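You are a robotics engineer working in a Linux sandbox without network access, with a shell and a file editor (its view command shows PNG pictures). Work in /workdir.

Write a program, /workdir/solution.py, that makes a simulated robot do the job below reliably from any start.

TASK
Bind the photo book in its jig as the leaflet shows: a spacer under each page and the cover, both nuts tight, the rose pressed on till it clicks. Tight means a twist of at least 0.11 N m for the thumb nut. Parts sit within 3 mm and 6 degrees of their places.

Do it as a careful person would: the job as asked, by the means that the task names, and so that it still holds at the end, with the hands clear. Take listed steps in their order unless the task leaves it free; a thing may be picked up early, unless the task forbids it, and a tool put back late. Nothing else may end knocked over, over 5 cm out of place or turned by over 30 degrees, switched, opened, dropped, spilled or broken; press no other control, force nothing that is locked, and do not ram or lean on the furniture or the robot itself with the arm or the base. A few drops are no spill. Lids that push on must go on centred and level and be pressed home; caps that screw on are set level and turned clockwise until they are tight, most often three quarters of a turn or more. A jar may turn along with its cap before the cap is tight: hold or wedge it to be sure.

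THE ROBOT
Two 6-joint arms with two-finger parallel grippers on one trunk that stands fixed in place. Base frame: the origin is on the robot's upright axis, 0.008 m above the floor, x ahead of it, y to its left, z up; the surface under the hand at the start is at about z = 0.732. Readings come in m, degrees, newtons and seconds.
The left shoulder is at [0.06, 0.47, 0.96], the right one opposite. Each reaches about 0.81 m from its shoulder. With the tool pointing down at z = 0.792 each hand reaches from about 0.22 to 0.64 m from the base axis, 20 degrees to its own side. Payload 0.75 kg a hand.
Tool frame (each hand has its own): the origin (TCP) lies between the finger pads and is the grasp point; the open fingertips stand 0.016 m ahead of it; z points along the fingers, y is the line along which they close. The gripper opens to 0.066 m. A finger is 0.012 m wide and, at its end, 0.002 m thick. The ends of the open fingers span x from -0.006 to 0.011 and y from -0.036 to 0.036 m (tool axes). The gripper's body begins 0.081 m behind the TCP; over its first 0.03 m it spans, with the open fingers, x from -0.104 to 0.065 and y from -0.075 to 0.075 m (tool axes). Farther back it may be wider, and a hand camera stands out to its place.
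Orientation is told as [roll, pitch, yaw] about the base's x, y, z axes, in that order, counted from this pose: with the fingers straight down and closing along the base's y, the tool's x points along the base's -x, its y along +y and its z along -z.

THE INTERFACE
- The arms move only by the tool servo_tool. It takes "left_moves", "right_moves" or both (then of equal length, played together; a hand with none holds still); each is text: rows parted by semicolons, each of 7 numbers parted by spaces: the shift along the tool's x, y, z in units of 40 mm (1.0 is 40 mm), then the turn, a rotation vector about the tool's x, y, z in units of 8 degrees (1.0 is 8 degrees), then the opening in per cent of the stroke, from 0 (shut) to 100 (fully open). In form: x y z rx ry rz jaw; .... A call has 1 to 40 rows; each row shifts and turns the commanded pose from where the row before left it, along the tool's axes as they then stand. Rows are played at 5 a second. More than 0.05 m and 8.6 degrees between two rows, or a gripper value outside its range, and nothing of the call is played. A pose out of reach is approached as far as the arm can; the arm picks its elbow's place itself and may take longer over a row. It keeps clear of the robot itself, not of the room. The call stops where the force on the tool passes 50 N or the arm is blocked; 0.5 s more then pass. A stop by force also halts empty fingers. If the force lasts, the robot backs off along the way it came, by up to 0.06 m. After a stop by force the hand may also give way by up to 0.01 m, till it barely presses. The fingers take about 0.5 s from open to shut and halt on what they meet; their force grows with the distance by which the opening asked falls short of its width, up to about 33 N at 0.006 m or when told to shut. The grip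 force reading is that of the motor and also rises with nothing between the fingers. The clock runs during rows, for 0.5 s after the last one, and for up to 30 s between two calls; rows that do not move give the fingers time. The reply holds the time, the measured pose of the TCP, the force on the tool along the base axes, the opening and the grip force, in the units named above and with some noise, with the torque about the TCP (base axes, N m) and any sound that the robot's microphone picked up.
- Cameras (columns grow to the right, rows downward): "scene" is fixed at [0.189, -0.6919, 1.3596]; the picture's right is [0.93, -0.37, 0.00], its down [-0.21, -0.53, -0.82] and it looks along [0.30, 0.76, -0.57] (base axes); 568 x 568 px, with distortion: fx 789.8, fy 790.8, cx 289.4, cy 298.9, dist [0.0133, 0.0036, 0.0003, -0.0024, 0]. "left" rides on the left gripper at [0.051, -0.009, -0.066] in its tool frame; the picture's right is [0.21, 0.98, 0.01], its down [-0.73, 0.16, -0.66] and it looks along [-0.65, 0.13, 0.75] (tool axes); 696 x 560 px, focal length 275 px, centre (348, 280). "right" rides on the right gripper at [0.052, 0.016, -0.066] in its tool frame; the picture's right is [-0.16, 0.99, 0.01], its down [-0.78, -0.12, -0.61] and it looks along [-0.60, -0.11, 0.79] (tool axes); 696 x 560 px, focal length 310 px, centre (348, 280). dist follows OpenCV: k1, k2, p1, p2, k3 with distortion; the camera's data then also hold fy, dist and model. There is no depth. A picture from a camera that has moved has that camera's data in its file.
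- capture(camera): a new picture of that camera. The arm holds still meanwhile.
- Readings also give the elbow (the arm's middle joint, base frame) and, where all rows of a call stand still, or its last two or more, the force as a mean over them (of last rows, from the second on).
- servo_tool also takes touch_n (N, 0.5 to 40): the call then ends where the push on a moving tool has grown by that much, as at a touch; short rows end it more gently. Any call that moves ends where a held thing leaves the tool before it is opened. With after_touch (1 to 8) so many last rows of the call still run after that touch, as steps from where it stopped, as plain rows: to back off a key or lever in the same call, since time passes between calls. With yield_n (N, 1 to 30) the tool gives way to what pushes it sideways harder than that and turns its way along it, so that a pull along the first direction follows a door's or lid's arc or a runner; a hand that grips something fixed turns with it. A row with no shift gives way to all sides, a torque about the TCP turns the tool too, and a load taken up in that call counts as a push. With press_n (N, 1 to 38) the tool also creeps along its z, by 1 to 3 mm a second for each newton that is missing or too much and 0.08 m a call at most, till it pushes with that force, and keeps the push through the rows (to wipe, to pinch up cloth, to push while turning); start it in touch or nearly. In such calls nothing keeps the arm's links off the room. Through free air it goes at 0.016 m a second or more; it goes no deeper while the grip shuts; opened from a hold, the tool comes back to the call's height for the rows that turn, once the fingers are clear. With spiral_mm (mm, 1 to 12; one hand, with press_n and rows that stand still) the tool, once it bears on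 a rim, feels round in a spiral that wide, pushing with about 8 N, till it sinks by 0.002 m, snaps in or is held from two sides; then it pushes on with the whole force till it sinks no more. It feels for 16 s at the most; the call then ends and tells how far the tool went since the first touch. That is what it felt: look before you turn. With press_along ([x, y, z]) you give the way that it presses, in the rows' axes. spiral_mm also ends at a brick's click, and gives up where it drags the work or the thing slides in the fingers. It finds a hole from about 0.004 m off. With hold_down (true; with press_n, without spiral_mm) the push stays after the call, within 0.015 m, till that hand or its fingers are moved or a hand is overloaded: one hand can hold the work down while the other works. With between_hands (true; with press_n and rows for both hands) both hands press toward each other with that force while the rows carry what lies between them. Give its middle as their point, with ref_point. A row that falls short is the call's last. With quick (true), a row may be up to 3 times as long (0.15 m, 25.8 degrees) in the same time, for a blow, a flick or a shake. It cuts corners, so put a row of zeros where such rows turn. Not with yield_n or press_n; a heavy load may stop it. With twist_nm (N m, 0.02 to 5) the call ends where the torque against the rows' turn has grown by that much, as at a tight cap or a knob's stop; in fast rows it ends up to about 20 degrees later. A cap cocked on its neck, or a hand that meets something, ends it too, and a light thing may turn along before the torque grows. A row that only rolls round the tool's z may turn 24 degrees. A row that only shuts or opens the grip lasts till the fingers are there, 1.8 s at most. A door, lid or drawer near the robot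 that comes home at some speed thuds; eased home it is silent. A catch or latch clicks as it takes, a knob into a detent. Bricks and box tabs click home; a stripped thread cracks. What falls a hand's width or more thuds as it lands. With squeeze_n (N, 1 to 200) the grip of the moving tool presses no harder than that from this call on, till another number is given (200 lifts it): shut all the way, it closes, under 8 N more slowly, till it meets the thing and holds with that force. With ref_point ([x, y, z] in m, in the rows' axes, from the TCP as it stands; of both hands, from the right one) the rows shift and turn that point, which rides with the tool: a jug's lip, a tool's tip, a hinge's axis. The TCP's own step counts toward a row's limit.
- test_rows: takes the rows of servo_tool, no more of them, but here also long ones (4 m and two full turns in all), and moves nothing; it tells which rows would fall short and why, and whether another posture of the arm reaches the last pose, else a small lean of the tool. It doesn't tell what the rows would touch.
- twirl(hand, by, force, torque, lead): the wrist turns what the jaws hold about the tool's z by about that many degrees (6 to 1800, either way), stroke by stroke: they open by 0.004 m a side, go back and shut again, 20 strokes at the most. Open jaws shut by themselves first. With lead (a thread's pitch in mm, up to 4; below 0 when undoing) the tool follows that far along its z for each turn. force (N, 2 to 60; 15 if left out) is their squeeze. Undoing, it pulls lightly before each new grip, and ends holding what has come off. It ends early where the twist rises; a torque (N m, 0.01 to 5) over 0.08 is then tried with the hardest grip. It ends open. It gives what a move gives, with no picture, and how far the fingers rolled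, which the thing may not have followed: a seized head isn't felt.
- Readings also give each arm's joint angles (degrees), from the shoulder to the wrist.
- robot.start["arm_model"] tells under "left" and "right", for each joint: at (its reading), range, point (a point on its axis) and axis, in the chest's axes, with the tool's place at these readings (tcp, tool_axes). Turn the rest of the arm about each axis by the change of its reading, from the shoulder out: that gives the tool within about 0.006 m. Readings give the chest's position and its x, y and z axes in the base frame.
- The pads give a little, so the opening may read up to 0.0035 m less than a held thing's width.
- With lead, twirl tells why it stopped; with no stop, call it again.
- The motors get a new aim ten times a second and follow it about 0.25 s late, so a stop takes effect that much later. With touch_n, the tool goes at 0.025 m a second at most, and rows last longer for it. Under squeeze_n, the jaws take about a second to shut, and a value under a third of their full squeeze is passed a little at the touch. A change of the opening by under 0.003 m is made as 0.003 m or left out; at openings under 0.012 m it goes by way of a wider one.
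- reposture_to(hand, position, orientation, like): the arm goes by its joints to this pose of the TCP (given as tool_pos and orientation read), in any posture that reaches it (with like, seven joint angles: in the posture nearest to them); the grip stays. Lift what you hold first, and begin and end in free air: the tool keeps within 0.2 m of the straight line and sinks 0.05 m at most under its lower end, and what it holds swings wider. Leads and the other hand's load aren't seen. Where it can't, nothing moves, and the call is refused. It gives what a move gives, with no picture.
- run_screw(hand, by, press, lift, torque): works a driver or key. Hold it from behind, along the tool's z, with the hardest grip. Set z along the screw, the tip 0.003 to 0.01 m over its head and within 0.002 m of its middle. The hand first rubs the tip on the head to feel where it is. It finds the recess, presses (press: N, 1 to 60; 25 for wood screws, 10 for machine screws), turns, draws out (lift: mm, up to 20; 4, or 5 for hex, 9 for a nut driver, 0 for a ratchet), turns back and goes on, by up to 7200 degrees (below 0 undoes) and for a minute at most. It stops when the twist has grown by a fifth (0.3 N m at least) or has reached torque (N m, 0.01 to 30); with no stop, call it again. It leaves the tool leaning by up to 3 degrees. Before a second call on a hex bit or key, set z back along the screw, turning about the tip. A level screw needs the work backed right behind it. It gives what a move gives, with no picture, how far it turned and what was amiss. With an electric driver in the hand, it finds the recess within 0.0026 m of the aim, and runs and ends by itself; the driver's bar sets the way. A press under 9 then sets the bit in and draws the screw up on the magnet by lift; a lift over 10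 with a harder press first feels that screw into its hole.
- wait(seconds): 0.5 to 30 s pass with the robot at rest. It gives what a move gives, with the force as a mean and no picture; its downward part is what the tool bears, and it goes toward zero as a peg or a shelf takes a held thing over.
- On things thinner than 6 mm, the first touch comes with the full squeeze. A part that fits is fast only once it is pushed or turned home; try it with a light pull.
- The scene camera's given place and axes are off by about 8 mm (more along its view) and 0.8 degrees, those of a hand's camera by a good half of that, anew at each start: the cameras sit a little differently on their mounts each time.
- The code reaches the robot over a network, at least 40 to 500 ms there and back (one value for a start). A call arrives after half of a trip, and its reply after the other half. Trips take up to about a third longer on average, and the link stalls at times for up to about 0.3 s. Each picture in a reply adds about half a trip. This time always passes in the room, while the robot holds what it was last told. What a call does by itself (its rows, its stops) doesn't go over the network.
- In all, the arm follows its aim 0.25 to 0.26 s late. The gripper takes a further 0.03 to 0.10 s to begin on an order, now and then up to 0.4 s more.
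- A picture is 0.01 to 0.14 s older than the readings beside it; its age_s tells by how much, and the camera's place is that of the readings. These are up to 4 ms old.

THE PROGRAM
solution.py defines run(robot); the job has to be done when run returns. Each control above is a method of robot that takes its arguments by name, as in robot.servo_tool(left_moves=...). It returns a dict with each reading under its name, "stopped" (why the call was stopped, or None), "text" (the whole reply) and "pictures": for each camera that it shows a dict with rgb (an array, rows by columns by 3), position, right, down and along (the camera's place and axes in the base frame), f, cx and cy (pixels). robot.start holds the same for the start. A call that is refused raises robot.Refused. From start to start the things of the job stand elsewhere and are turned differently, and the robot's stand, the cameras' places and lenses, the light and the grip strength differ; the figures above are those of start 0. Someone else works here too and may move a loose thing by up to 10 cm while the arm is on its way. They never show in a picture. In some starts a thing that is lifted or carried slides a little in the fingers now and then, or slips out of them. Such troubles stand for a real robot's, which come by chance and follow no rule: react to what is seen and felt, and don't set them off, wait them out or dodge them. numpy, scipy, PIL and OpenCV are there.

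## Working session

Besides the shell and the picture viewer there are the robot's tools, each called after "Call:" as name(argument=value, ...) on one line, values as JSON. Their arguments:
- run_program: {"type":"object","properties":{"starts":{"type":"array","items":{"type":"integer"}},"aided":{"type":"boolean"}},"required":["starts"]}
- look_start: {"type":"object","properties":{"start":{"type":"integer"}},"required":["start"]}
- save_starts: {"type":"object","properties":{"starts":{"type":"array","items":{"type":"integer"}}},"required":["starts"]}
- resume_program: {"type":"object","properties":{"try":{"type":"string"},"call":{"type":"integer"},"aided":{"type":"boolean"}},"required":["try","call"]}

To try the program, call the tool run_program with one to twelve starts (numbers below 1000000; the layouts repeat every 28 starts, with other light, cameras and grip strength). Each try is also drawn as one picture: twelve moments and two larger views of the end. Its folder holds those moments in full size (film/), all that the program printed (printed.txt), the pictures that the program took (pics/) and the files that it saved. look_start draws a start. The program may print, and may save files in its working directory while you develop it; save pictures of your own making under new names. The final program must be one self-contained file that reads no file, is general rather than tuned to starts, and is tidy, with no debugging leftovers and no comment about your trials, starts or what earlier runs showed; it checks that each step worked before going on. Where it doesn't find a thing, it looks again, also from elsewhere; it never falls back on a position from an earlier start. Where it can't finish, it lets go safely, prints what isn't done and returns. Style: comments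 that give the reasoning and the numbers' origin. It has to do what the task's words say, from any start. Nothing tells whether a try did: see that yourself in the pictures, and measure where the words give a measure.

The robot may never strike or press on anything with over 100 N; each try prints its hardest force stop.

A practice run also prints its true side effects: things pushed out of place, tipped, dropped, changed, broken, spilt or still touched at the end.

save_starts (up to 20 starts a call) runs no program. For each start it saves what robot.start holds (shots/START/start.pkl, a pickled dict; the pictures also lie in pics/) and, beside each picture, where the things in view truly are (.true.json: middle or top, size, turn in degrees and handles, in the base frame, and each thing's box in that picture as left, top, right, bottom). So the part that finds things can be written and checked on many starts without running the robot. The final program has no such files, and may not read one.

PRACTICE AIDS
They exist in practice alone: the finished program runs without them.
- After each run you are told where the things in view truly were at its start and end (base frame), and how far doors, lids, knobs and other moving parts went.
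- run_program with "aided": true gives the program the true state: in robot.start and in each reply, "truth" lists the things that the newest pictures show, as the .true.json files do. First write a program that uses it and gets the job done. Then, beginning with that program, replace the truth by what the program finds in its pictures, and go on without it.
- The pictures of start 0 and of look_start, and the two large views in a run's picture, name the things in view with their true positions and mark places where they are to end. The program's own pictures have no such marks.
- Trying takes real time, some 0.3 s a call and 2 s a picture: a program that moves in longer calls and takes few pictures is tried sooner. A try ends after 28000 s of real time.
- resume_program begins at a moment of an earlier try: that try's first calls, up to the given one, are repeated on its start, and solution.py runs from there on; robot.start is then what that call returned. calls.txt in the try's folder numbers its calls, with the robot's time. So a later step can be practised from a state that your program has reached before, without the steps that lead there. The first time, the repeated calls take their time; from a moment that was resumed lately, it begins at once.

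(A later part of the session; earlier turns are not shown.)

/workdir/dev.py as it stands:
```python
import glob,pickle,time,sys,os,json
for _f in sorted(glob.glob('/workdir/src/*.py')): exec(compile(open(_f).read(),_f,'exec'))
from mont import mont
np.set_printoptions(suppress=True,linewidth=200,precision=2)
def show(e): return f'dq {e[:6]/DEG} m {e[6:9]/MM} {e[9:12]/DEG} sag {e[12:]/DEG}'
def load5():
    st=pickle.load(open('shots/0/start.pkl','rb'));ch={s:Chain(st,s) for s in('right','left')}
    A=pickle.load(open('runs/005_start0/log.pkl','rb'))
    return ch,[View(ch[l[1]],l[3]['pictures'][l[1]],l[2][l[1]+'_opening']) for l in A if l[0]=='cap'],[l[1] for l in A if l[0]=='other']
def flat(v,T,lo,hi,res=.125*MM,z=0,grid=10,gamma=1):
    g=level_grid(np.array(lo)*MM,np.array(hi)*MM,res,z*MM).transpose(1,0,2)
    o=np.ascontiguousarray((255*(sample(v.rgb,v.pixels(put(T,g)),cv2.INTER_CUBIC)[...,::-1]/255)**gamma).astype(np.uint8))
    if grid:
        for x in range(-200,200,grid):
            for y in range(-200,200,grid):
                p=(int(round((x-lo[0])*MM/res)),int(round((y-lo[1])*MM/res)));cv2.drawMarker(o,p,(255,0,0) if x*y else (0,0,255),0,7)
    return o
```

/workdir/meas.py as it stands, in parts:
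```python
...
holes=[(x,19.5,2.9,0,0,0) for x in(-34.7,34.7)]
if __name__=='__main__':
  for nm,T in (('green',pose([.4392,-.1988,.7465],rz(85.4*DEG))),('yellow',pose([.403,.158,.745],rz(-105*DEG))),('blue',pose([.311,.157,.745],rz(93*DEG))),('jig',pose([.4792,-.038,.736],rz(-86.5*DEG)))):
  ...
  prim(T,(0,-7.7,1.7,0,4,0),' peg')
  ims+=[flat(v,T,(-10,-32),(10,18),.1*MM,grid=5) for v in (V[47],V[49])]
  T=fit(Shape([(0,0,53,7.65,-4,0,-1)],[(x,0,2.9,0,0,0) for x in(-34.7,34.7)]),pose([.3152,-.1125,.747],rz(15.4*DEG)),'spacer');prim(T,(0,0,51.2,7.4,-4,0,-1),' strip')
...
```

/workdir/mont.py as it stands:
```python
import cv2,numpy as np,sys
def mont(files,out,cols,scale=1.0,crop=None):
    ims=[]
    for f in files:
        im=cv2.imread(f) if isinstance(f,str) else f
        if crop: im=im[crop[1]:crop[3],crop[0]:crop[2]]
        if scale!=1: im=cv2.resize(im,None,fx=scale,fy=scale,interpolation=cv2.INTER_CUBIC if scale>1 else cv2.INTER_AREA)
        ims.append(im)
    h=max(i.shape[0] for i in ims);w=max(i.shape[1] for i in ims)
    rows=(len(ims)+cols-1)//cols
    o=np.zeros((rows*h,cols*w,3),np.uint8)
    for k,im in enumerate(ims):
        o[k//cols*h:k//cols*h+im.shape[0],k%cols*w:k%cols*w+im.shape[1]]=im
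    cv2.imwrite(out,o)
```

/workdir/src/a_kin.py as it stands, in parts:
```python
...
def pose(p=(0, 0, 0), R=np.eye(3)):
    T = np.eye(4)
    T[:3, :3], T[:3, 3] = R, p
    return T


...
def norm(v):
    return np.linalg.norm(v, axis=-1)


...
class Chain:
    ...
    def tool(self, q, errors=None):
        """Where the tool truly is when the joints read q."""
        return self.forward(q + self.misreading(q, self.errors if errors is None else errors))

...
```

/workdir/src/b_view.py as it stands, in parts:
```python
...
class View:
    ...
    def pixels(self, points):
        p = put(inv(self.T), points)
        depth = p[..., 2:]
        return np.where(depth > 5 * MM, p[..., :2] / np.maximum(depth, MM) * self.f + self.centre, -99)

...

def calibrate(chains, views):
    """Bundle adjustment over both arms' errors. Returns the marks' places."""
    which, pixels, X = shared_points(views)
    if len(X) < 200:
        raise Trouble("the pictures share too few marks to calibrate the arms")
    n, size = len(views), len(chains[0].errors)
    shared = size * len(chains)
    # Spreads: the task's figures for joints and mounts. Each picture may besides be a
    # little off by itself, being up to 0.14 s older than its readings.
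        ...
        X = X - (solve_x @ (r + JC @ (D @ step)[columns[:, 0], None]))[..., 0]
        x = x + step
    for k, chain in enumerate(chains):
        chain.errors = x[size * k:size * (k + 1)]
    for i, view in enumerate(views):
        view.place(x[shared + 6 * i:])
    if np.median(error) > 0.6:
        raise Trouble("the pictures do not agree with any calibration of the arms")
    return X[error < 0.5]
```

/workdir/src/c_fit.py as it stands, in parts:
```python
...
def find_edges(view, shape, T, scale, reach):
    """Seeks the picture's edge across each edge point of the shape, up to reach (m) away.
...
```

View /workdir/v/a.png

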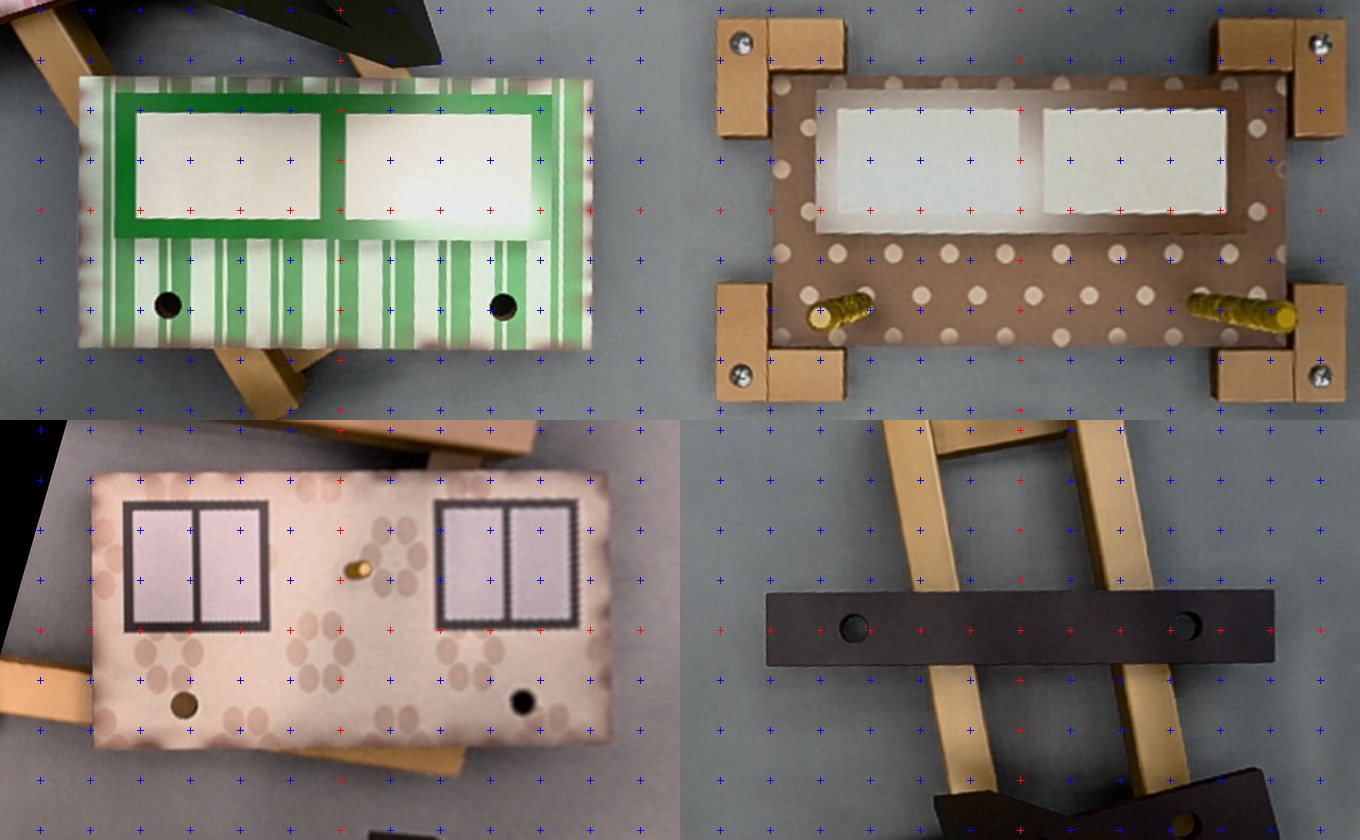

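```bash
cd /workdir; rm -f v/*.png; sed -i 's/(V\[47\],V\[49\])/(V[42],V[44])/; s/SC=.965/SC=.967/' meas.py; python3 meas.py | tail -8
python3 -c "
from dev import *
ch,V,O=pickle.load(open('cal5.pkl','rb'))
ims=[]
for i in (35,32,47):
    v=V[i];print(v.opening)
    for s in (1,-1): ims.append(flat(v,v.tool@pose([0,s*v.opening/2,0],np.eye(3)[:,[0,2,1]]),(-20,-25),(25,25),.18*MM,grid=5,gamma=.5))
mont(ims,'v/b.png',6)"
```

```text
 peg [ 0.06 -7.79  1.81  0.26  3.64] 4 0.16
spacer [ 315.32 -112.53  747.02] [ 0.22 -0.04  0.  ] 0.9624 0.8
 strip [-0.03 -0.02 52.88  7.75 -3.21 -0.44] 4 0.17
 hole [-34.55  -0.15   3.02  -0.26  -0.26] 4 0.2
 hole [34.65 -0.16  2.96  0.09  0.09] 4 0.17
nut [596.16 -58.03 745.02] [-0.   -0.26 -0.  ] 0.9565 0.97
 nut [ -0.01  -0.01   9.04 -11.45   0.  ] 7 0.18
 hole [0.01 0.02 2.44 0.05 0.05] 7 0.16
0.066
0.0331
0.066Traceback (most recent call last):
  File "/workdir/meas.py", line 41, in <module>
    T=pose([.5735,-.012,.7327]);prim(T,(0,0,8,0,7,0),' rose base',.13)
                                ~~~~^^^^^^^^^^^^^^^^^^^^^^^^^^^^^^^^^^
  File "/workdir/meas.py", line 15, in prim
    s=least_squares(res,np.zeros(6),loss='cauchy',f_scale=.4);x=s.x;flatp=p[-2]==p[-3]
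    return func(*args, **kwargs)
    vector_fun = VectorFunction(
        fun_wrapped,
    ...<6 lines>...
        workers=workers
    )
    self._update_fun()
    ~~~~~~~~~~~~~~~~^^
    self.f = self.fun_wrapped(xp_copy(self.x))
             ~~~~~~~~~~~~~~~~^^^^^^^^^^^^^^^^^
    return np.atleast_1d(self.fun(x))
                         ~~~~~~~~^^^
    return self.f(x, *self.args, **self.kwargs)
           ~~~~~~^^^^^^^^^^^^^^^^^^^^^^^^^^^^^^
  File "/workdir/meas.py", line 14, in res
    return np.r_[np.concatenate(o),x*.1]
                 ~~~~~~~~~~~~~~^^^
ValueError: need at least one array to concatenate
```

View /workdir/v/a.png

```text
The path /workdir/v/a.png does not exist. Please provide a valid path.
```

View /workdir/v/b.png

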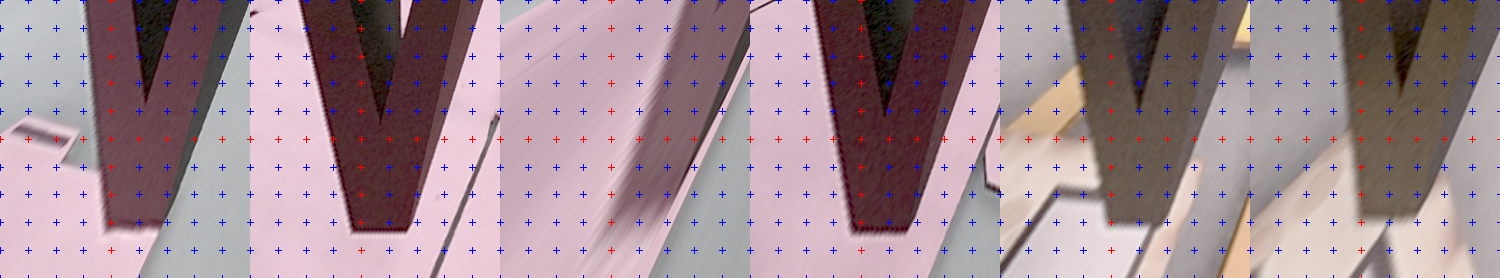

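```bash
cd /workdir; sed -i "s/;prim(T,(0,0,8,0,7,0),' rose base',.13)//" meas.py; python3 meas.py >/dev/null; cat > fing.py <<'E'
from dev import *
from scipy.optimize import least_squares
ch,V,O=pickle.load(open('cal5.pkl','rb'))
# finger corners: A inner -x, B inner +x, C outer +x ; slopes
def lines(p):
    A=np.array([p[0],p[3],p[4]]);B=np.array([p[1],p[3],p[4]]);C=np.array([p[1],p[2],p[4]])
    return [(A,A+np.array([p[5],p[6],-1])*25),(A,B),(C,C+np.array([p[7],p[8],-1])*20)]
class FS:
    def __init__(s,p,op):
        r=[]
        for sd in(1,-1):
            for (a,b),out in zip(lines(p),([-1,0,0],[0,0,1],[0,1,0])):
                m=np.array([1,sd,1])
                for t in np.linspace(.15,.85,10): r.append([*((a+(b-a)*t+[0,op/2/MM,0])*m),*((b-a)/norm(b-a)*m),*(np.array(out)*m),-1,0])
        s.rows=np.array(r)
    def edges(s,e): return s.rows
if __name__=='__main__':
    p=np.array([-1.5,8.5,2,0,16.4,-.35,.06,.35,.35]);vs=[V[i] for i in (31,32,35)]
    for v in V: v.free[:]=1
    for reach in(2,1.5,1,.5):
        F=[find_edges(v,FS(p,v.opening),v.tool,1,reach*MM) for v in vs]
        s=least_squares(lambda x:np.concatenate([(np.sum(v.pixels(put(v.tool,FS(x,v.opening).rows[:,:3]*MM))*f[1],1)-f[2])*f[4] for v,f in zip(vs,F)]+[(x-p)*.1]),p,loss='cauchy',f_scale=reach/2);p=s.x
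    print(p.round(3).tolist(),np.median(abs(s.fun)))
    for i in (0,11,15,18,36,38,40,47,48):
        v=V[i];f=Fit([v],FS(p,v.opening),v.tool,1,[.003]*3+[1e-4]*4,(2,1,.7));print(i,put(inv(v.tool),f.T[:3,3])/MM,f.quality)
E
python3 fing.py
```

```text
[-1.965, 7.768, 2.611, 0.126, 17.133, -0.383, 0.113, 0.199, 0.442] 0.11940019563803617
0 [ 0.18  0.08 -0.12] 0.9786360944414126
11 [ 0.16  0.08 -0.06] 0.9782292485564785
15 [ 0.16  0.07 -0.1 ] 0.8911348342822526
18 [ 0.18  0.09 -0.1 ] 0.9789959689006749
36 [ 0.76 -0.01 -1.65] 0.9687945959539696
38 [ 0.76  0.01 -1.6 ] 0.968805782730953
40 [ 0.77 -0.05 -1.54] 0.9720785547031888
47 [ 0.7  -0.02 -1.4 ] 0.9740155613963535
48 [ 0.75  0.   -1.43] 0.9726942721252599
```

View /workdir/v/a.png

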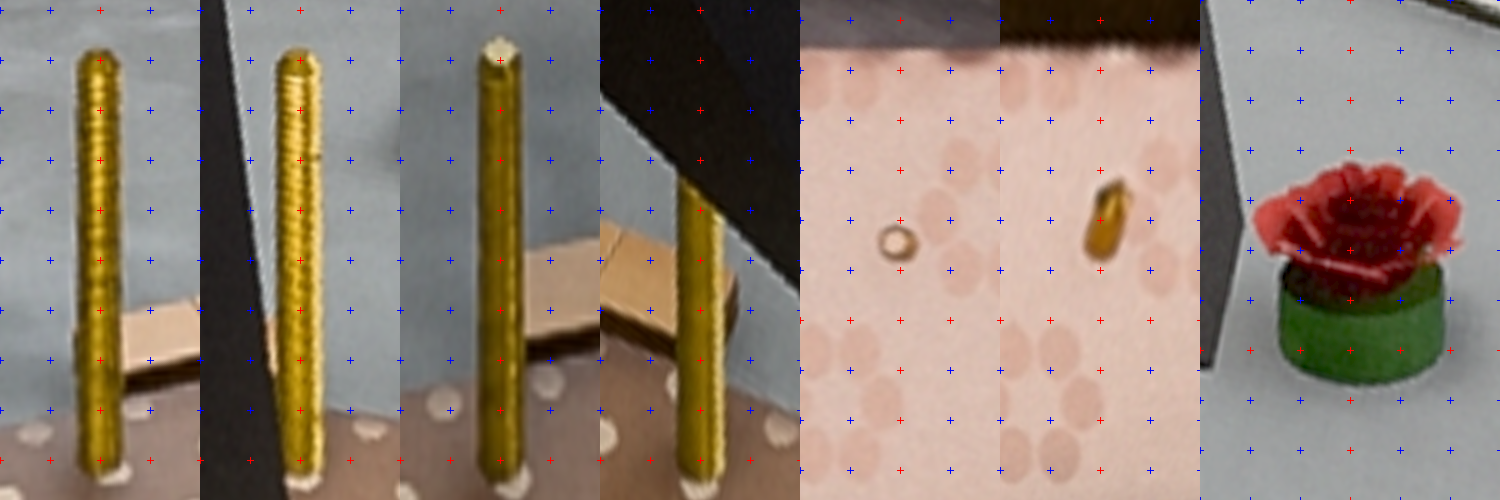

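```bash
cd /workdir; python3 - <<'E'
import dev
from dev import *
ch,V,O=pickle.load(open('cal5.pkl','rb'))
src=open('src/b_view.py').read().replace("return X[error < 0.5]","return np.log1p((error/.3)**2).sum()+x@(stiff*x)")
exec(src[src.index('def calibrate'):],dev.__dict__)
sp=dev.shared_points
for s,vs in (('right',V[:31]),('left',V[36:52])):
    m=sp(vs);dev.shared_points=lambda v:m;f0=vs[0].f
    for k in (.99,.995,1,1.005,1.01):
        for v in vs:v.f=f0*k
        print(s,k,round(dev.calibrate([ch[s]],vs)),show(ch[s].errors))
E
```

```text
right 0.99 6494 dq [ 0.   -0.35 -0.13 -0.34  1.98 -1.52] m [-8.48 -3.33 10.76] [ 0.24  0.07 -0.03] sag [-0.15  0.16  0.62]
right 0.995 6365 dq [-0.   -0.15 -0.18 -0.33  2.02 -1.52] m [-7.93 -3.22  9.96] [ 0.26 -0.01 -0.03] sag [-0.07  0.13  0.12]
right 1 6321 dq [ 0.    0.01 -0.21 -0.31  2.06 -1.51] m [-7.37 -3.11  9.16] [ 0.28 -0.09 -0.03] sag [ 0.04  0.05 -0.44]
right 1.005 6365 dq [ 0.    0.19 -0.24 -0.3   2.09 -1.51] m [-6.85 -2.99  8.46] [ 0.3  -0.16 -0.02] sag [ 0.12  0.01 -0.71]
right 1.01 6506 dq [ 0.    0.38 -0.29 -0.29  2.12 -1.5 ] m [-6.29 -2.89  7.66] [ 0.32 -0.24 -0.02] sag [ 0.2  -0.03 -1.19]
left 0.99 3481 dq [-0.   -0.53 -0.12 -2.77 -1.72 -2.69] m [ 4.49 -1.62  1.42] [-0.08 -0.08 -0.05] sag [-0.39  0.78  0.04]
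left 0.995 3353 dq [-0.   -0.48 -0.02 -2.79 -1.71 -2.7 ] m [ 5.07 -1.82  1.24] [-0.11 -0.13 -0.05] sag [-0.27  0.47  0.47]
left 1 3317 dq [ 0.   -0.43  0.07 -2.82 -1.69 -2.71] m [ 5.66 -2.01  1.03] [-0.14 -0.19 -0.05] sag [-0.13  0.17  0.81]
left 1.005 3390 dq [ 0.   -0.4   0.18 -2.84 -1.68 -2.72] m [ 6.25 -2.21  0.78] [-0.17 -0.26 -0.05] sag [ 0.02 -0.15  1.08]
left 1.01 3519 dq [ 0.   -0.38  0.28 -2.86 -1.66 -2.73] m [ 6.85 -2.4   0.53] [-0.2  -0.32 -0.05] sag [ 0.16 -0.48  1.37]
```

```bash
cd /workdir; ls; ls src runs shots; cat src/a_kin.py
```

```text
cal5.pkl
dev.py
exp2.py
exp2r.py
fake.py
fing.py
fitk.py
jigpx.py
kin.py
log.pkl
meas.py
mont.py
pics
runs
sfm.py
shots
solution.py
src
start0
stiff.py
tr.py
v
runs:
003_start0
004_start0
005_start0

shots:
0
1
10
11
12
13
14
15
16
17
2
3
4
5
6
7
8
9

src:
a_kin.py
b_view.py
c_fit.py
"""Binds the photo book: five spacers, four pages, the cover, two nuts and the rose.

The holes are only about a millimetre wider than the posts, while the arms' readings are
off by millimetres and degrees. So the program first looks round with both hand cameras and
works out, from the pictures alone, the joints' zero errors and the cameras' true mounts.
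From then on every part is measured by fitting its edges to close pictures: on its rest, in
the fingers, and again on the book.

Lengths are in metres and angles in radians unless a name or a comment says otherwise.
A pose is a 4 x 4 matrix.
"""
import cv2
import numpy as np
from scipy import ndimage, sparse
from scipy.spatial.transform import Rotation

MM = 0.001
DEG = np.pi / 180
UP = np.array([0.0, 0.0, 1.0])


class Trouble(Exception):
    """A step did not work; the caller looks again and tries anew."""


# ------------------------------------------------------------------------------- poses

def rot(vector):
    return cv2.Rodrigues(np.asarray(vector, float))[0]


def rx(a):
    return rot([a, 0, 0])


def ry(a):
    return rot([0, a, 0])


def rz(a):
    return rot([0, 0, a])


def turn_of(R):
    return Rotation.from_matrix(R).as_rotvec()


def pose(p=(0, 0, 0), R=np.eye(3)):
    T = np.eye(4)
    T[:3, :3], T[:3, 3] = R, p
    return T


def inv(T):
    return pose(-T[:3, 3] @ T[:3, :3], T[:3, :3].T)


def put(T, points):
    """Points of T's own frame, told in the frame that T is told in."""
    return np.asarray(points) @ T[:3, :3].T + T[:3, 3]


def nudged(T, step):
    """T shifted by step[:3] and turned about its own origin by step[3:6]."""
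    return pose(T[:3, 3] + step[:3], rot(step[3:6]) @ T[:3, :3])


def gap(A, B):
    """The step that takes pose A to pose B."""
    return np.r_[B[:3, 3] - A[:3, 3], turn_of(B[:3, :3] @ A[:3, :3].T)]


def raised(T, height):
    return pose(T[:3, 3] + UP * height, T[:3, :3])


def heading(T):
    return np.arctan2(T[1, 0], T[0, 0])


def lean(T):
    return np.arccos(np.clip(T[2, 2], -1, 1))


def levelled(T):
    return pose(T[:3, 3], rz(heading(T)))


def wrap(angle):
    return (angle + np.pi) % (2 * np.pi) - np.pi


def norm(v):
    return np.linalg.norm(v, axis=-1)


# -------------------------------------------------------------------------- kinematics

class Chain:
    """One arm: waist, shoulder, elbow and a wrist whose three axes meet in a point."""

    KINK = np.arctan2(0.06, 0.30)       # the upper arm's bend, as arm_model's points show it
    FLANGE = ry(90 * DEG)

    def __init__(self, start, side):
        model = start["arm_model"][side]
        chest = pose(start["chest position"], np.array(start["chest axes"]).T)
        points = put(chest, model["point"])
        self.first = chest @ pose(model["tcp"], rot(turn_of(np.array(model["tool_axes"]).T)))
        self.shoulder = points[1]
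        self.upper = norm(points[3] - points[1])
        self.fore = norm(points[5] - points[3])
        self.hand = norm(self.first[:3, 3] - points[5])
        self.given_mount = inv(self.first) @ given_pose(start["pictures"][side])
        # Six joint zero errors, the camera mount's error, and the sag of shoulder,
        # elbow and wrist under the arm's own weight.
        self.errors = np.zeros(15)

    def links(self, q):
        """A point on each joint's axis, the axes, and the tool's pose."""
        waist = rz(q[0])
        elbow = self.shoulder + (waist @ ry(q[1] + self.KINK))[:, 2] * self.upper
        fore = waist @ ry(q[1] + q[2] - 90 * DEG) @ rx(q[3])
        wrist = elbow + fore[:, 0] * self.fore
        R = fore @ ry(q[4]) @ rx(q[5]) @ self.FLANGE
        points = np.array([self.shoulder, self.shoulder, elbow, wrist, wrist, wrist])
        axes = np.array([UP, waist[:, 1], waist[:, 1], fore[:, 0], fore[:, 1], R[:, 2]])
        return points, axes, pose(wrist + R[:, 2] * self.hand, R)

    def forward(self, q):
        return self.links(q)[2]

    def jacobian(self, q):
        points, axes, T = self.links(q)
        return np.c_[np.cross(axes, T[:3, 3] - points), axes].T

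    def backward(self, T):
        """Joint angles for a tool pose (elbow up, wrist bent down), or None."""
        w = T[:3, 3] - T[:3, 2] * self.hand - self.shoulder
        c = (w @ w - self.upper ** 2 - self.fore ** 2) / (2 * self.upper * self.fore)
        if abs(c) > 1:
            return None
        bend = np.arccos(c)
        q0 = np.arctan2(w[1], w[0])
        q1 = (np.arctan2(np.hypot(w[0], w[1]), w[2]) - self.KINK
              - np.arctan2(self.fore * np.sin(bend), self.upper + self.fore * c))
        q2 = bend + self.KINK
        M = (rz(q0) @ ry(q1 + q2 - 90 * DEG)).T @ T[:3, :3] @ self.FLANGE.T
        return np.array([q0, q1, q2, np.arctan2(M[1, 0], -M[2, 0]),
                         np.arccos(np.clip(M[0, 0], -1, 1)), np.arctan2(M[0, 1], M[0, 2])])

    def misreading(self, q, errors):
        """True joint angles less those read: zero errors, and sag by the hand's lever."""
        points, axes, T = self.links(q)
        arm = T[:3, 3] - T[:3, 2] * self.hand / 2 - points
        lever = arm[:, 0] * axes[:, 1] - arm[:, 1] * axes[:, 0]
        return errors[:6] + lever * errors[[12, 12, 13, 14, 14, 14]]

    def tool(self, q, errors=None):
        """Where the tool truly is when the joints read q."""
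        return self.forward(q + self.misreading(q, self.errors if errors is None else errors))

    def mount(self, errors=None):
        return nudged(self.given_mount, (self.errors if errors is None else errors)[6:12])

    def camera(self, q, errors=None):
        return self.tool(q, errors) @ self.mount(errors)

    def reading(self, T):
        """What the joints read when the tool truly is at T, or None."""
        q = self.backward(T)
        return None if q is None else q - self.misreading(q - self.errors[:6], self.errors)
```

```bash
cd /workdir; cat src/b_view.py; cat src/c_fit.py
```

```text
# ---------------------------------------------------------------------------- pictures

def given_pose(picture):
    axes = np.c_[picture["right"], picture["down"], picture["along"]]
    return pose(picture["position"], rot(turn_of(axes)))


# One finger in the tool's frame, its pad at y = 0 (mm, traced from pictures of the hand).
FINGER = np.array([[-6.5, 0, 16], [6.5, 0, 16], [-6.5, 2.5, 16], [6.5, 2.5, 16],
                   [-27, 0, -45], [27, 0, -45], [-27, 18, -45], [27, 18, -45]]) * MM


class View:
    """A hand camera's picture, with the joint angles that it was taken at."""

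    def __init__(self, chain, picture, opening):
        self.chain, self.opening = chain, opening
        self.f = picture["f"]
        self.centre = np.array([picture["cx"], picture["cy"]]) - 0.5
        self.rgb = np.ascontiguousarray(picture["rgb"], np.uint8)
        if "dist" in picture:
            K = np.array([[self.f, 0, self.centre[0]], [0, self.f, self.centre[1]], [0, 0, 1]])
            lens = K.copy()
            lens[1, 1] = picture["fy"]
            self.rgb = cv2.undistort(self.rgb, lens, np.array(picture["dist"], float), None, K)
        self.q = chain.backward(given_pose(picture) @ inv(chain.given_mount))
        self.place()

    def place(self, slip=np.zeros(6)):
        """Works out the camera's pose, and the pixels that the fingers leave free."""
        mount = self.chain.mount()
        self.T = nudged(self.chain.camera(self.q), slip)
        self.tool = self.T @ inv(mount)
        hidden = np.zeros(self.rgb.shape[:2], np.uint8)
        for side in (1, -1):
            points = put(inv(mount), (FINGER + [0, self.opening / 2, 0]) * [1, side, 1])
            pixels = points[:, :2] / np.maximum(points[:, 2:], 2 * MM) * self.f + self.centre
            cv2.fillConvexPoly(hidden, cv2.convexHull(pixels.round().astype(np.int32)), 1)
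        self.free = (cv2.dilate(hidden, np.ones((7, 7))) == 0).astype(np.uint8)

    def pixels(self, points):
        p = put(inv(self.T), points)
        depth = p[..., 2:]
        return np.where(depth > 5 * MM, p[..., :2] / np.maximum(depth, MM) * self.f + self.centre, -99)

    def sees(self, pixels):
        return sample(self.free, pixels, cv2.INTER_NEAREST) > 0


def sample(image, pixels, how=cv2.INTER_LINEAR):
    grid = pixels if pixels.ndim == 3 else pixels[None]
    values = cv2.remap(image, grid.astype(np.float32), None, how)
    return values if pixels.ndim == 3 else values[0]


def level_grid(low, high, step, z):
    """Points of a level plane; the first index runs along x, the second along y."""
    x, y = np.meshgrid(np.arange(low[0], high[0], step), np.arange(low[1], high[1], step), indexing="ij")
    return np.stack([x, y, np.full_like(x, z)], -1)


# ------------------------------------------------------------------------- calibration

TABLE_GUESS = 0.732                     # the task's figure; good to a centimetre or two
BENCH = np.array([0.12, -0.48]), np.array([0.74, 0.44])     # what lies between the arms


def shared_points(views):
    """Marks on the table that two pictures share: (picture, pixel) twice, and a rough place.

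    The pictures are first laid flat on the table by the readings, so that a mark looks the
    same from every side and lies within a few centimetres of its partner.
    """
    step = 0.7 * MM
    grid = level_grid(*BENCH, step, TABLE_GUESS + 0.015)
    sift, found = cv2.SIFT_create(900, contrastThreshold=0.02), []
    for view in views:
        pixels = view.pixels(grid)
        sight = view.T[:3, 3] - grid
        usable = view.sees(pixels) & (sight[..., 2] > 0.5 * norm(sight))
        flat = sample(cv2.cvtColor(view.rgb, cv2.COLOR_RGB2GRAY), pixels)
        marks = sift.detect(flat, cv2.erode(usable.astype(np.uint8), np.ones((11, 11))))
        marks = list({m.pt: m for m in marks if m.size < 16}.values())
        for mark in marks:
            mark.angle = 0
        marks, looks = sift.compute(flat, marks)
        found.append((grid[0, 0] + step * np.reshape([(m.pt[1], m.pt[0], 0) for m in marks], (-1, 3)), looks))
    which, pixels, places = [], [], []
    for i, (here, looks) in enumerate(found):
        for j, (there, others) in enumerate(found[:i]):
            if min(len(here), len(there)) < 10:
                continue
            near = (norm(here[:, None] - there) < 0.07).astype(np.uint8)
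            pairs = np.reshape([(m[0].queryIdx, m[0].trainIdx)
                                for m in cv2.BFMatcher().knnMatch(looks, others, 2, near)
                                if len(m) == 2 and m[0].distance < 0.7 * m[1].distance], (-1, 2))
            if len(pairs) < 10:
                continue
            agree = cv2.findHomography(here[pairs[:, 0], :2] / MM, there[pairs[:, 1], :2] / MM, cv2.RANSAC, 5)[1]
            if agree.sum() < 10:
                continue
            for a, b in pairs[agree.ravel() > 0]:
                which.append((i, j))
                pixels.append((views[i].pixels(here[a]), views[j].pixels(there[b])))
                places.append((here[a] + there[b]) / 2)
    return np.array(which), np.array(pixels), np.array(places)


def calibrate(chains, views):
    """Bundle adjustment over both arms' errors. Returns the marks' places."""
    which, pixels, X = shared_points(views)
    if len(X) < 200:
        raise Trouble("the pictures share too few marks to calibrate the arms")
    n, size = len(views), len(chains[0].errors)
    shared = size * len(chains)
    # Spreads: the task's figures for joints and mounts. Each picture may besides be a
    # little off by itself, being up to 0.14 s older than its readings.
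    arm_spread = [1 * DEG] + [3 * DEG] * 5 + [8 * MM] * 3 + [0.4 * DEG] * 3 + [1 * DEG, 2 * DEG, 5 * DEG]
    stiff = 1 / np.array(arm_spread * len(chains) + ([0.15 * MM] * 3 + [0.04 * DEG] * 3) * n) ** 2
    x = np.r_[np.concatenate([c.errors for c in chains]), np.zeros(6 * n)]
    focal = np.array([v.f for v in views])[which][..., None]
    rays = (pixels - np.array([v.centre for v in views])[which]) / focal
    for blur in (30, 20, 10, 6, 4, 2, 2, 1, 1, 0.5, 0.5, 0.3, 0.3, 0.3, 0.3, 0.3):
        cameras, D = [], np.c_[np.zeros((6 * n, shared)), np.eye(6 * n)]
        for i, view in enumerate(views):
            at = size * chains.index(view.chain)
            errors = x[at:at + size]
            T = view.chain.camera(view.q, errors)
            for k, e in enumerate(np.eye(size) * 1e-5):
                D[6 * i:6 * i + 6, at + k] = gap(T, view.chain.camera(view.q, errors + e)) / 1e-5
            cameras.append(nudged(T, x[shared + 6 * i:]))
        C = np.array(cameras)[which]
        d = X[:, None] - C[..., :3, 3]
        Y = np.einsum("nki,nkij->nkj", d, C[..., :3, :3])
        depth = np.maximum(Y[..., 2:], 0.02)
        miss = (Y[..., :2] / depth - rays) * focal
        P = np.concatenate([np.broadcast_to(np.eye(2), (len(X), 2, 2, 2)), -(Y[..., :2] / depth)[..., None]], -1)
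        error = norm(miss.reshape(-1, 4))
        weight = (1 / np.hypot(1, error / blur) / 0.3)[:, None, None]       # marks are good to 0.3 px
        JX = (P * (focal / depth * weight)[..., None]) @ C[..., :3, :3].swapaxes(-1, -2)
        JC = np.zeros((len(X), 4, 12))
        for k in (0, 1):
            JC[:, 2 * k:2 * k + 2, 6 * k:6 * k + 6] = np.concatenate([-JX[:, k], np.cross(JX[:, k], d[:, k, None])], -1)
        JX, r = JX.reshape(-1, 4, 3), (miss * weight).reshape(-1, 4, 1)
        # Each mark's place is eliminated on its own, which leaves a small dense system.
        solve_x = np.linalg.inv(JX.swapaxes(1, 2) @ JX + np.eye(3)) @ JX.swapaxes(1, 2)
        rest = np.eye(4) - JX @ solve_x
        columns = np.repeat((6 * which[..., None] + np.arange(6)).reshape(-1, 1, 12), 4, 1)
        A = sparse.csr_matrix(((rest @ JC).ravel(), columns.ravel(), np.arange(4 * len(X) + 1) * 12),
                              shape=(4 * len(X), 6 * n))
        step = -np.linalg.solve(D.T @ (A.T @ A).toarray() @ D + np.diag(stiff),
                                D.T @ (A.T @ (rest @ r).ravel()) + stiff * x)
        X = X - (solve_x @ (r + JC @ (D @ step)[columns[:, 0], None]))[..., 0]
        x = x + step
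    for k, chain in enumerate(chains):
        chain.errors = x[size * k:size * (k + 1)]
    for i, view in enumerate(views):
        view.place(x[shared + 6 * i:])
    if np.median(error) > 0.6:
        raise Trouble("the pictures do not agree with any calibration of the arms")
    return X[error < 0.5]


# ------------------------------------------------------------- shapes and edge fitting

class Shape:
    """The edges of a part: upright boxes and cylinders, given in mm.

    A box is (x, y, half length, half width, bottom, top, shade), a cylinder is
    (x, y, radius, bottom, top, shade). Where bottom equals top it is only an outline.
    Shade is 1 for what is lighter than its surroundings, -1 for darker, 0 for either.
    """

    def __init__(self, boxes=(), cylinders=()):
        self.boxes, self.cylinders = list(boxes), list(cylinders)
        rows = []                       # point, tangent, outward, shade, is it a bottom edge
        for x, y, a, b, bottom, top, shade in boxes:
            for out, reach, half in (((1, 0), a, b), ((-1, 0), a, b), ((0, 1), b, a), ((0, -1), b, a)):
                for t in np.linspace(1 - half, half - 1, int(4 + half / 2.5)):
                    for z in {bottom, top}:
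                        rows.append([x + out[0] * reach - out[1] * t, y + out[1] * reach + out[0] * t, z,
                                     -out[1], out[0], 0, *out, 0, shade, z < top])
        for x, y, r, bottom, top, shade in cylinders:
            for a in np.linspace(0, 2 * np.pi, int(12 + 2.5 * r), endpoint=False):
                c, s = np.cos(a), np.sin(a)
                for z in {bottom, top}:
                    rows.append([x + r * c, y + r * s, z, -s, c, 0, c, s, 0, shade, z < top])
        self.rows = np.array(rows, float)

    def edges(self, eye):
        """The rows that can be seen from eye (mm, in the part's frame)."""
        facing = np.sum((eye - self.rows[:, :3]) * self.rows[:, 6:9], 1) > 0
        rows = [self.rows[facing | (self.rows[:, 10] == 0)]]
        for x, y, r, bottom, top, shade in self.cylinders:
            away = np.hypot(eye[0] - x, eye[1] - y)
            if top > bottom and away > 1.5 * r:
                for a in np.arctan2(eye[1] - y, eye[0] - x) + np.array([1, -1]) * np.arccos(r / away):
                    c, s = np.cos(a), np.sin(a)
                    rows.append([[x + r * c, y + r * s, z, 0, 0, 1, c, s, 0, shade, 0]
                                 for z in np.arange(bottom + 0.5, top, 2)])
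        return np.vstack(rows)


def find_edges(view, shape, T, scale, reach):
    """Seeks the picture's edge across each edge point of the shape, up to reach (m) away.

    Gives the points, their normals in the picture, where along these the edges lie (px),
    how far that is from the shape (px), and how clear each edge is (0 to 1).
    """
    rows = shape.edges(put(inv(T), view.T[:3, 3]) / (MM * scale))
    at, ahead, out = (view.pixels(put(T, (rows[:, :3] + d) * MM * scale))
                      for d in (0, rows[:, 3:6] / 10, rows[:, 6:9] / 10))
    seen = view.sees(at)
    rows, at, tangent, out = rows[seen], at[seen], (ahead - at)[seen], (out - at)[seen]
    if len(rows) == 0:
        return None
    tangent /= norm(tangent)[:, None] + 1e-9
    normal = tangent[:, ::-1] * [1, -1]
    normal *= np.where(np.sum(normal * out, 1) < 0, -1, 1)[:, None]
    span = max(1.5, reach * view.f / norm(view.T[:3, 3] - T[:3, 3]))
    steps = np.arange(-int(2 * span) - 3, int(2 * span) + 4) / 2
    line = at[:, None] + steps[:, None] * normal[:, None]
    profile = sum(sample(view.rgb, line + k * tangent[:, None]).astype(float) for k in (-1.5, -0.5, 0.5, 1.5)) / 4
    slope = profile[:, 2:] - profile[:, :-2]
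    steep = norm(slope) / np.sqrt(3)
    # An edge between two dark things counts for more than the same step between light ones.
    strength = steep / np.sqrt((profile[:, 1:-1].mean(-1) + 15) / 128)
    peak = ((steep[:, 1:-1] >= steep[:, 2:]) & (steep[:, 1:-1] > steep[:, :-2])
            & (slope[:, 1:-1].sum(-1) * rows[:, 9:10] <= 0) & view.sees(line)[:, 2:-2])
    merit = peak * np.minimum(strength[:, 1:-1], 25) * np.exp(-(steps[2:-2] / span) ** 2)
    i, k = np.arange(len(rows)), merit.argmax(1) + 1
    a, b, c = steep[i, k - 1], steep[i, k], steep[i, k + 1]
    off = steps[k + 1] + np.clip((a - c) / np.minimum(a - 2 * b + c, -1e-6) / 4, -0.25, 0.25)
    clear = np.clip((strength[i, k] - 2) / 5, 0, 1) * peak[i, k - 1]        # the grain is 1 to 2 levels
    return rows[:, :3] * MM, normal, np.sum(normal * at, 1) + off, off, clear


class Fit:
    """A shape's pose, refined until its edges lie on those of the pictures.

    spread tells how far the pose may be from its first guess, along and about the part's own
    axes, and in scale. quality is the share of the edge points in view that found an edge.
    """

    def __init__(self, views, shape, T, scale, spread, reaches=(4, 2.5, 1.5, 1, 0.7)):
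        guess, first_scale = T, scale
        axes = np.eye(7)
        axes[:3, :3] = axes[3:6, 3:6] = T[:3, :3]
        prior = axes @ np.diag(1 / np.square(spread)) @ axes.T
        for reach in reaches:
            found = [(v, find_edges(v, shape, T, scale, reach * MM)) for v in views]
            for soften in (1, 0.5, 0.25):
                H, g = prior.copy(), prior @ np.r_[gap(guess, T), scale - first_scale]
                for view, edges in found:
                    if edges is None:
                        continue
                    points, normal, target, _, clear = edges
                    arm = points @ T[:3, :3].T
                    p = put(inv(view.T), arm * scale + T[:3, 3])
                    flat = np.sum(normal * p[:, :2], 1) / p[:, 2]
                    miss = flat * view.f + normal @ view.centre - target
                    J = (np.c_[normal, -flat] * view.f / p[:, 2:]) @ view.T[:3, :3].T
                    J = np.c_[J, np.cross(arm * scale, J), np.sum(J * arm, 1)]
                    blur = np.maximum(0.5, soften * reach * MM * view.f / p[:, 2])
                    weight = clear / (1 + (miss / blur) ** 2) ** 2
                    H += (J.T * weight) @ J
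                    g += (J.T * weight) @ miss
                step = -np.linalg.solve(H, g)
                T, scale = nudged(T, step), scale + step[6]
        self.T, self.scale = T, scale
        found = [find_edges(v, shape, T, scale, 0) for v in views]
        hits = np.concatenate([[0]] + [e[4] * np.exp(-(e[3] / 1.2) ** 4) for e in found if e is not None])
        self.seen = len(hits) / len(shape.rows)
        self.quality = hits.mean() * min(1, self.seen / 0.3)
```

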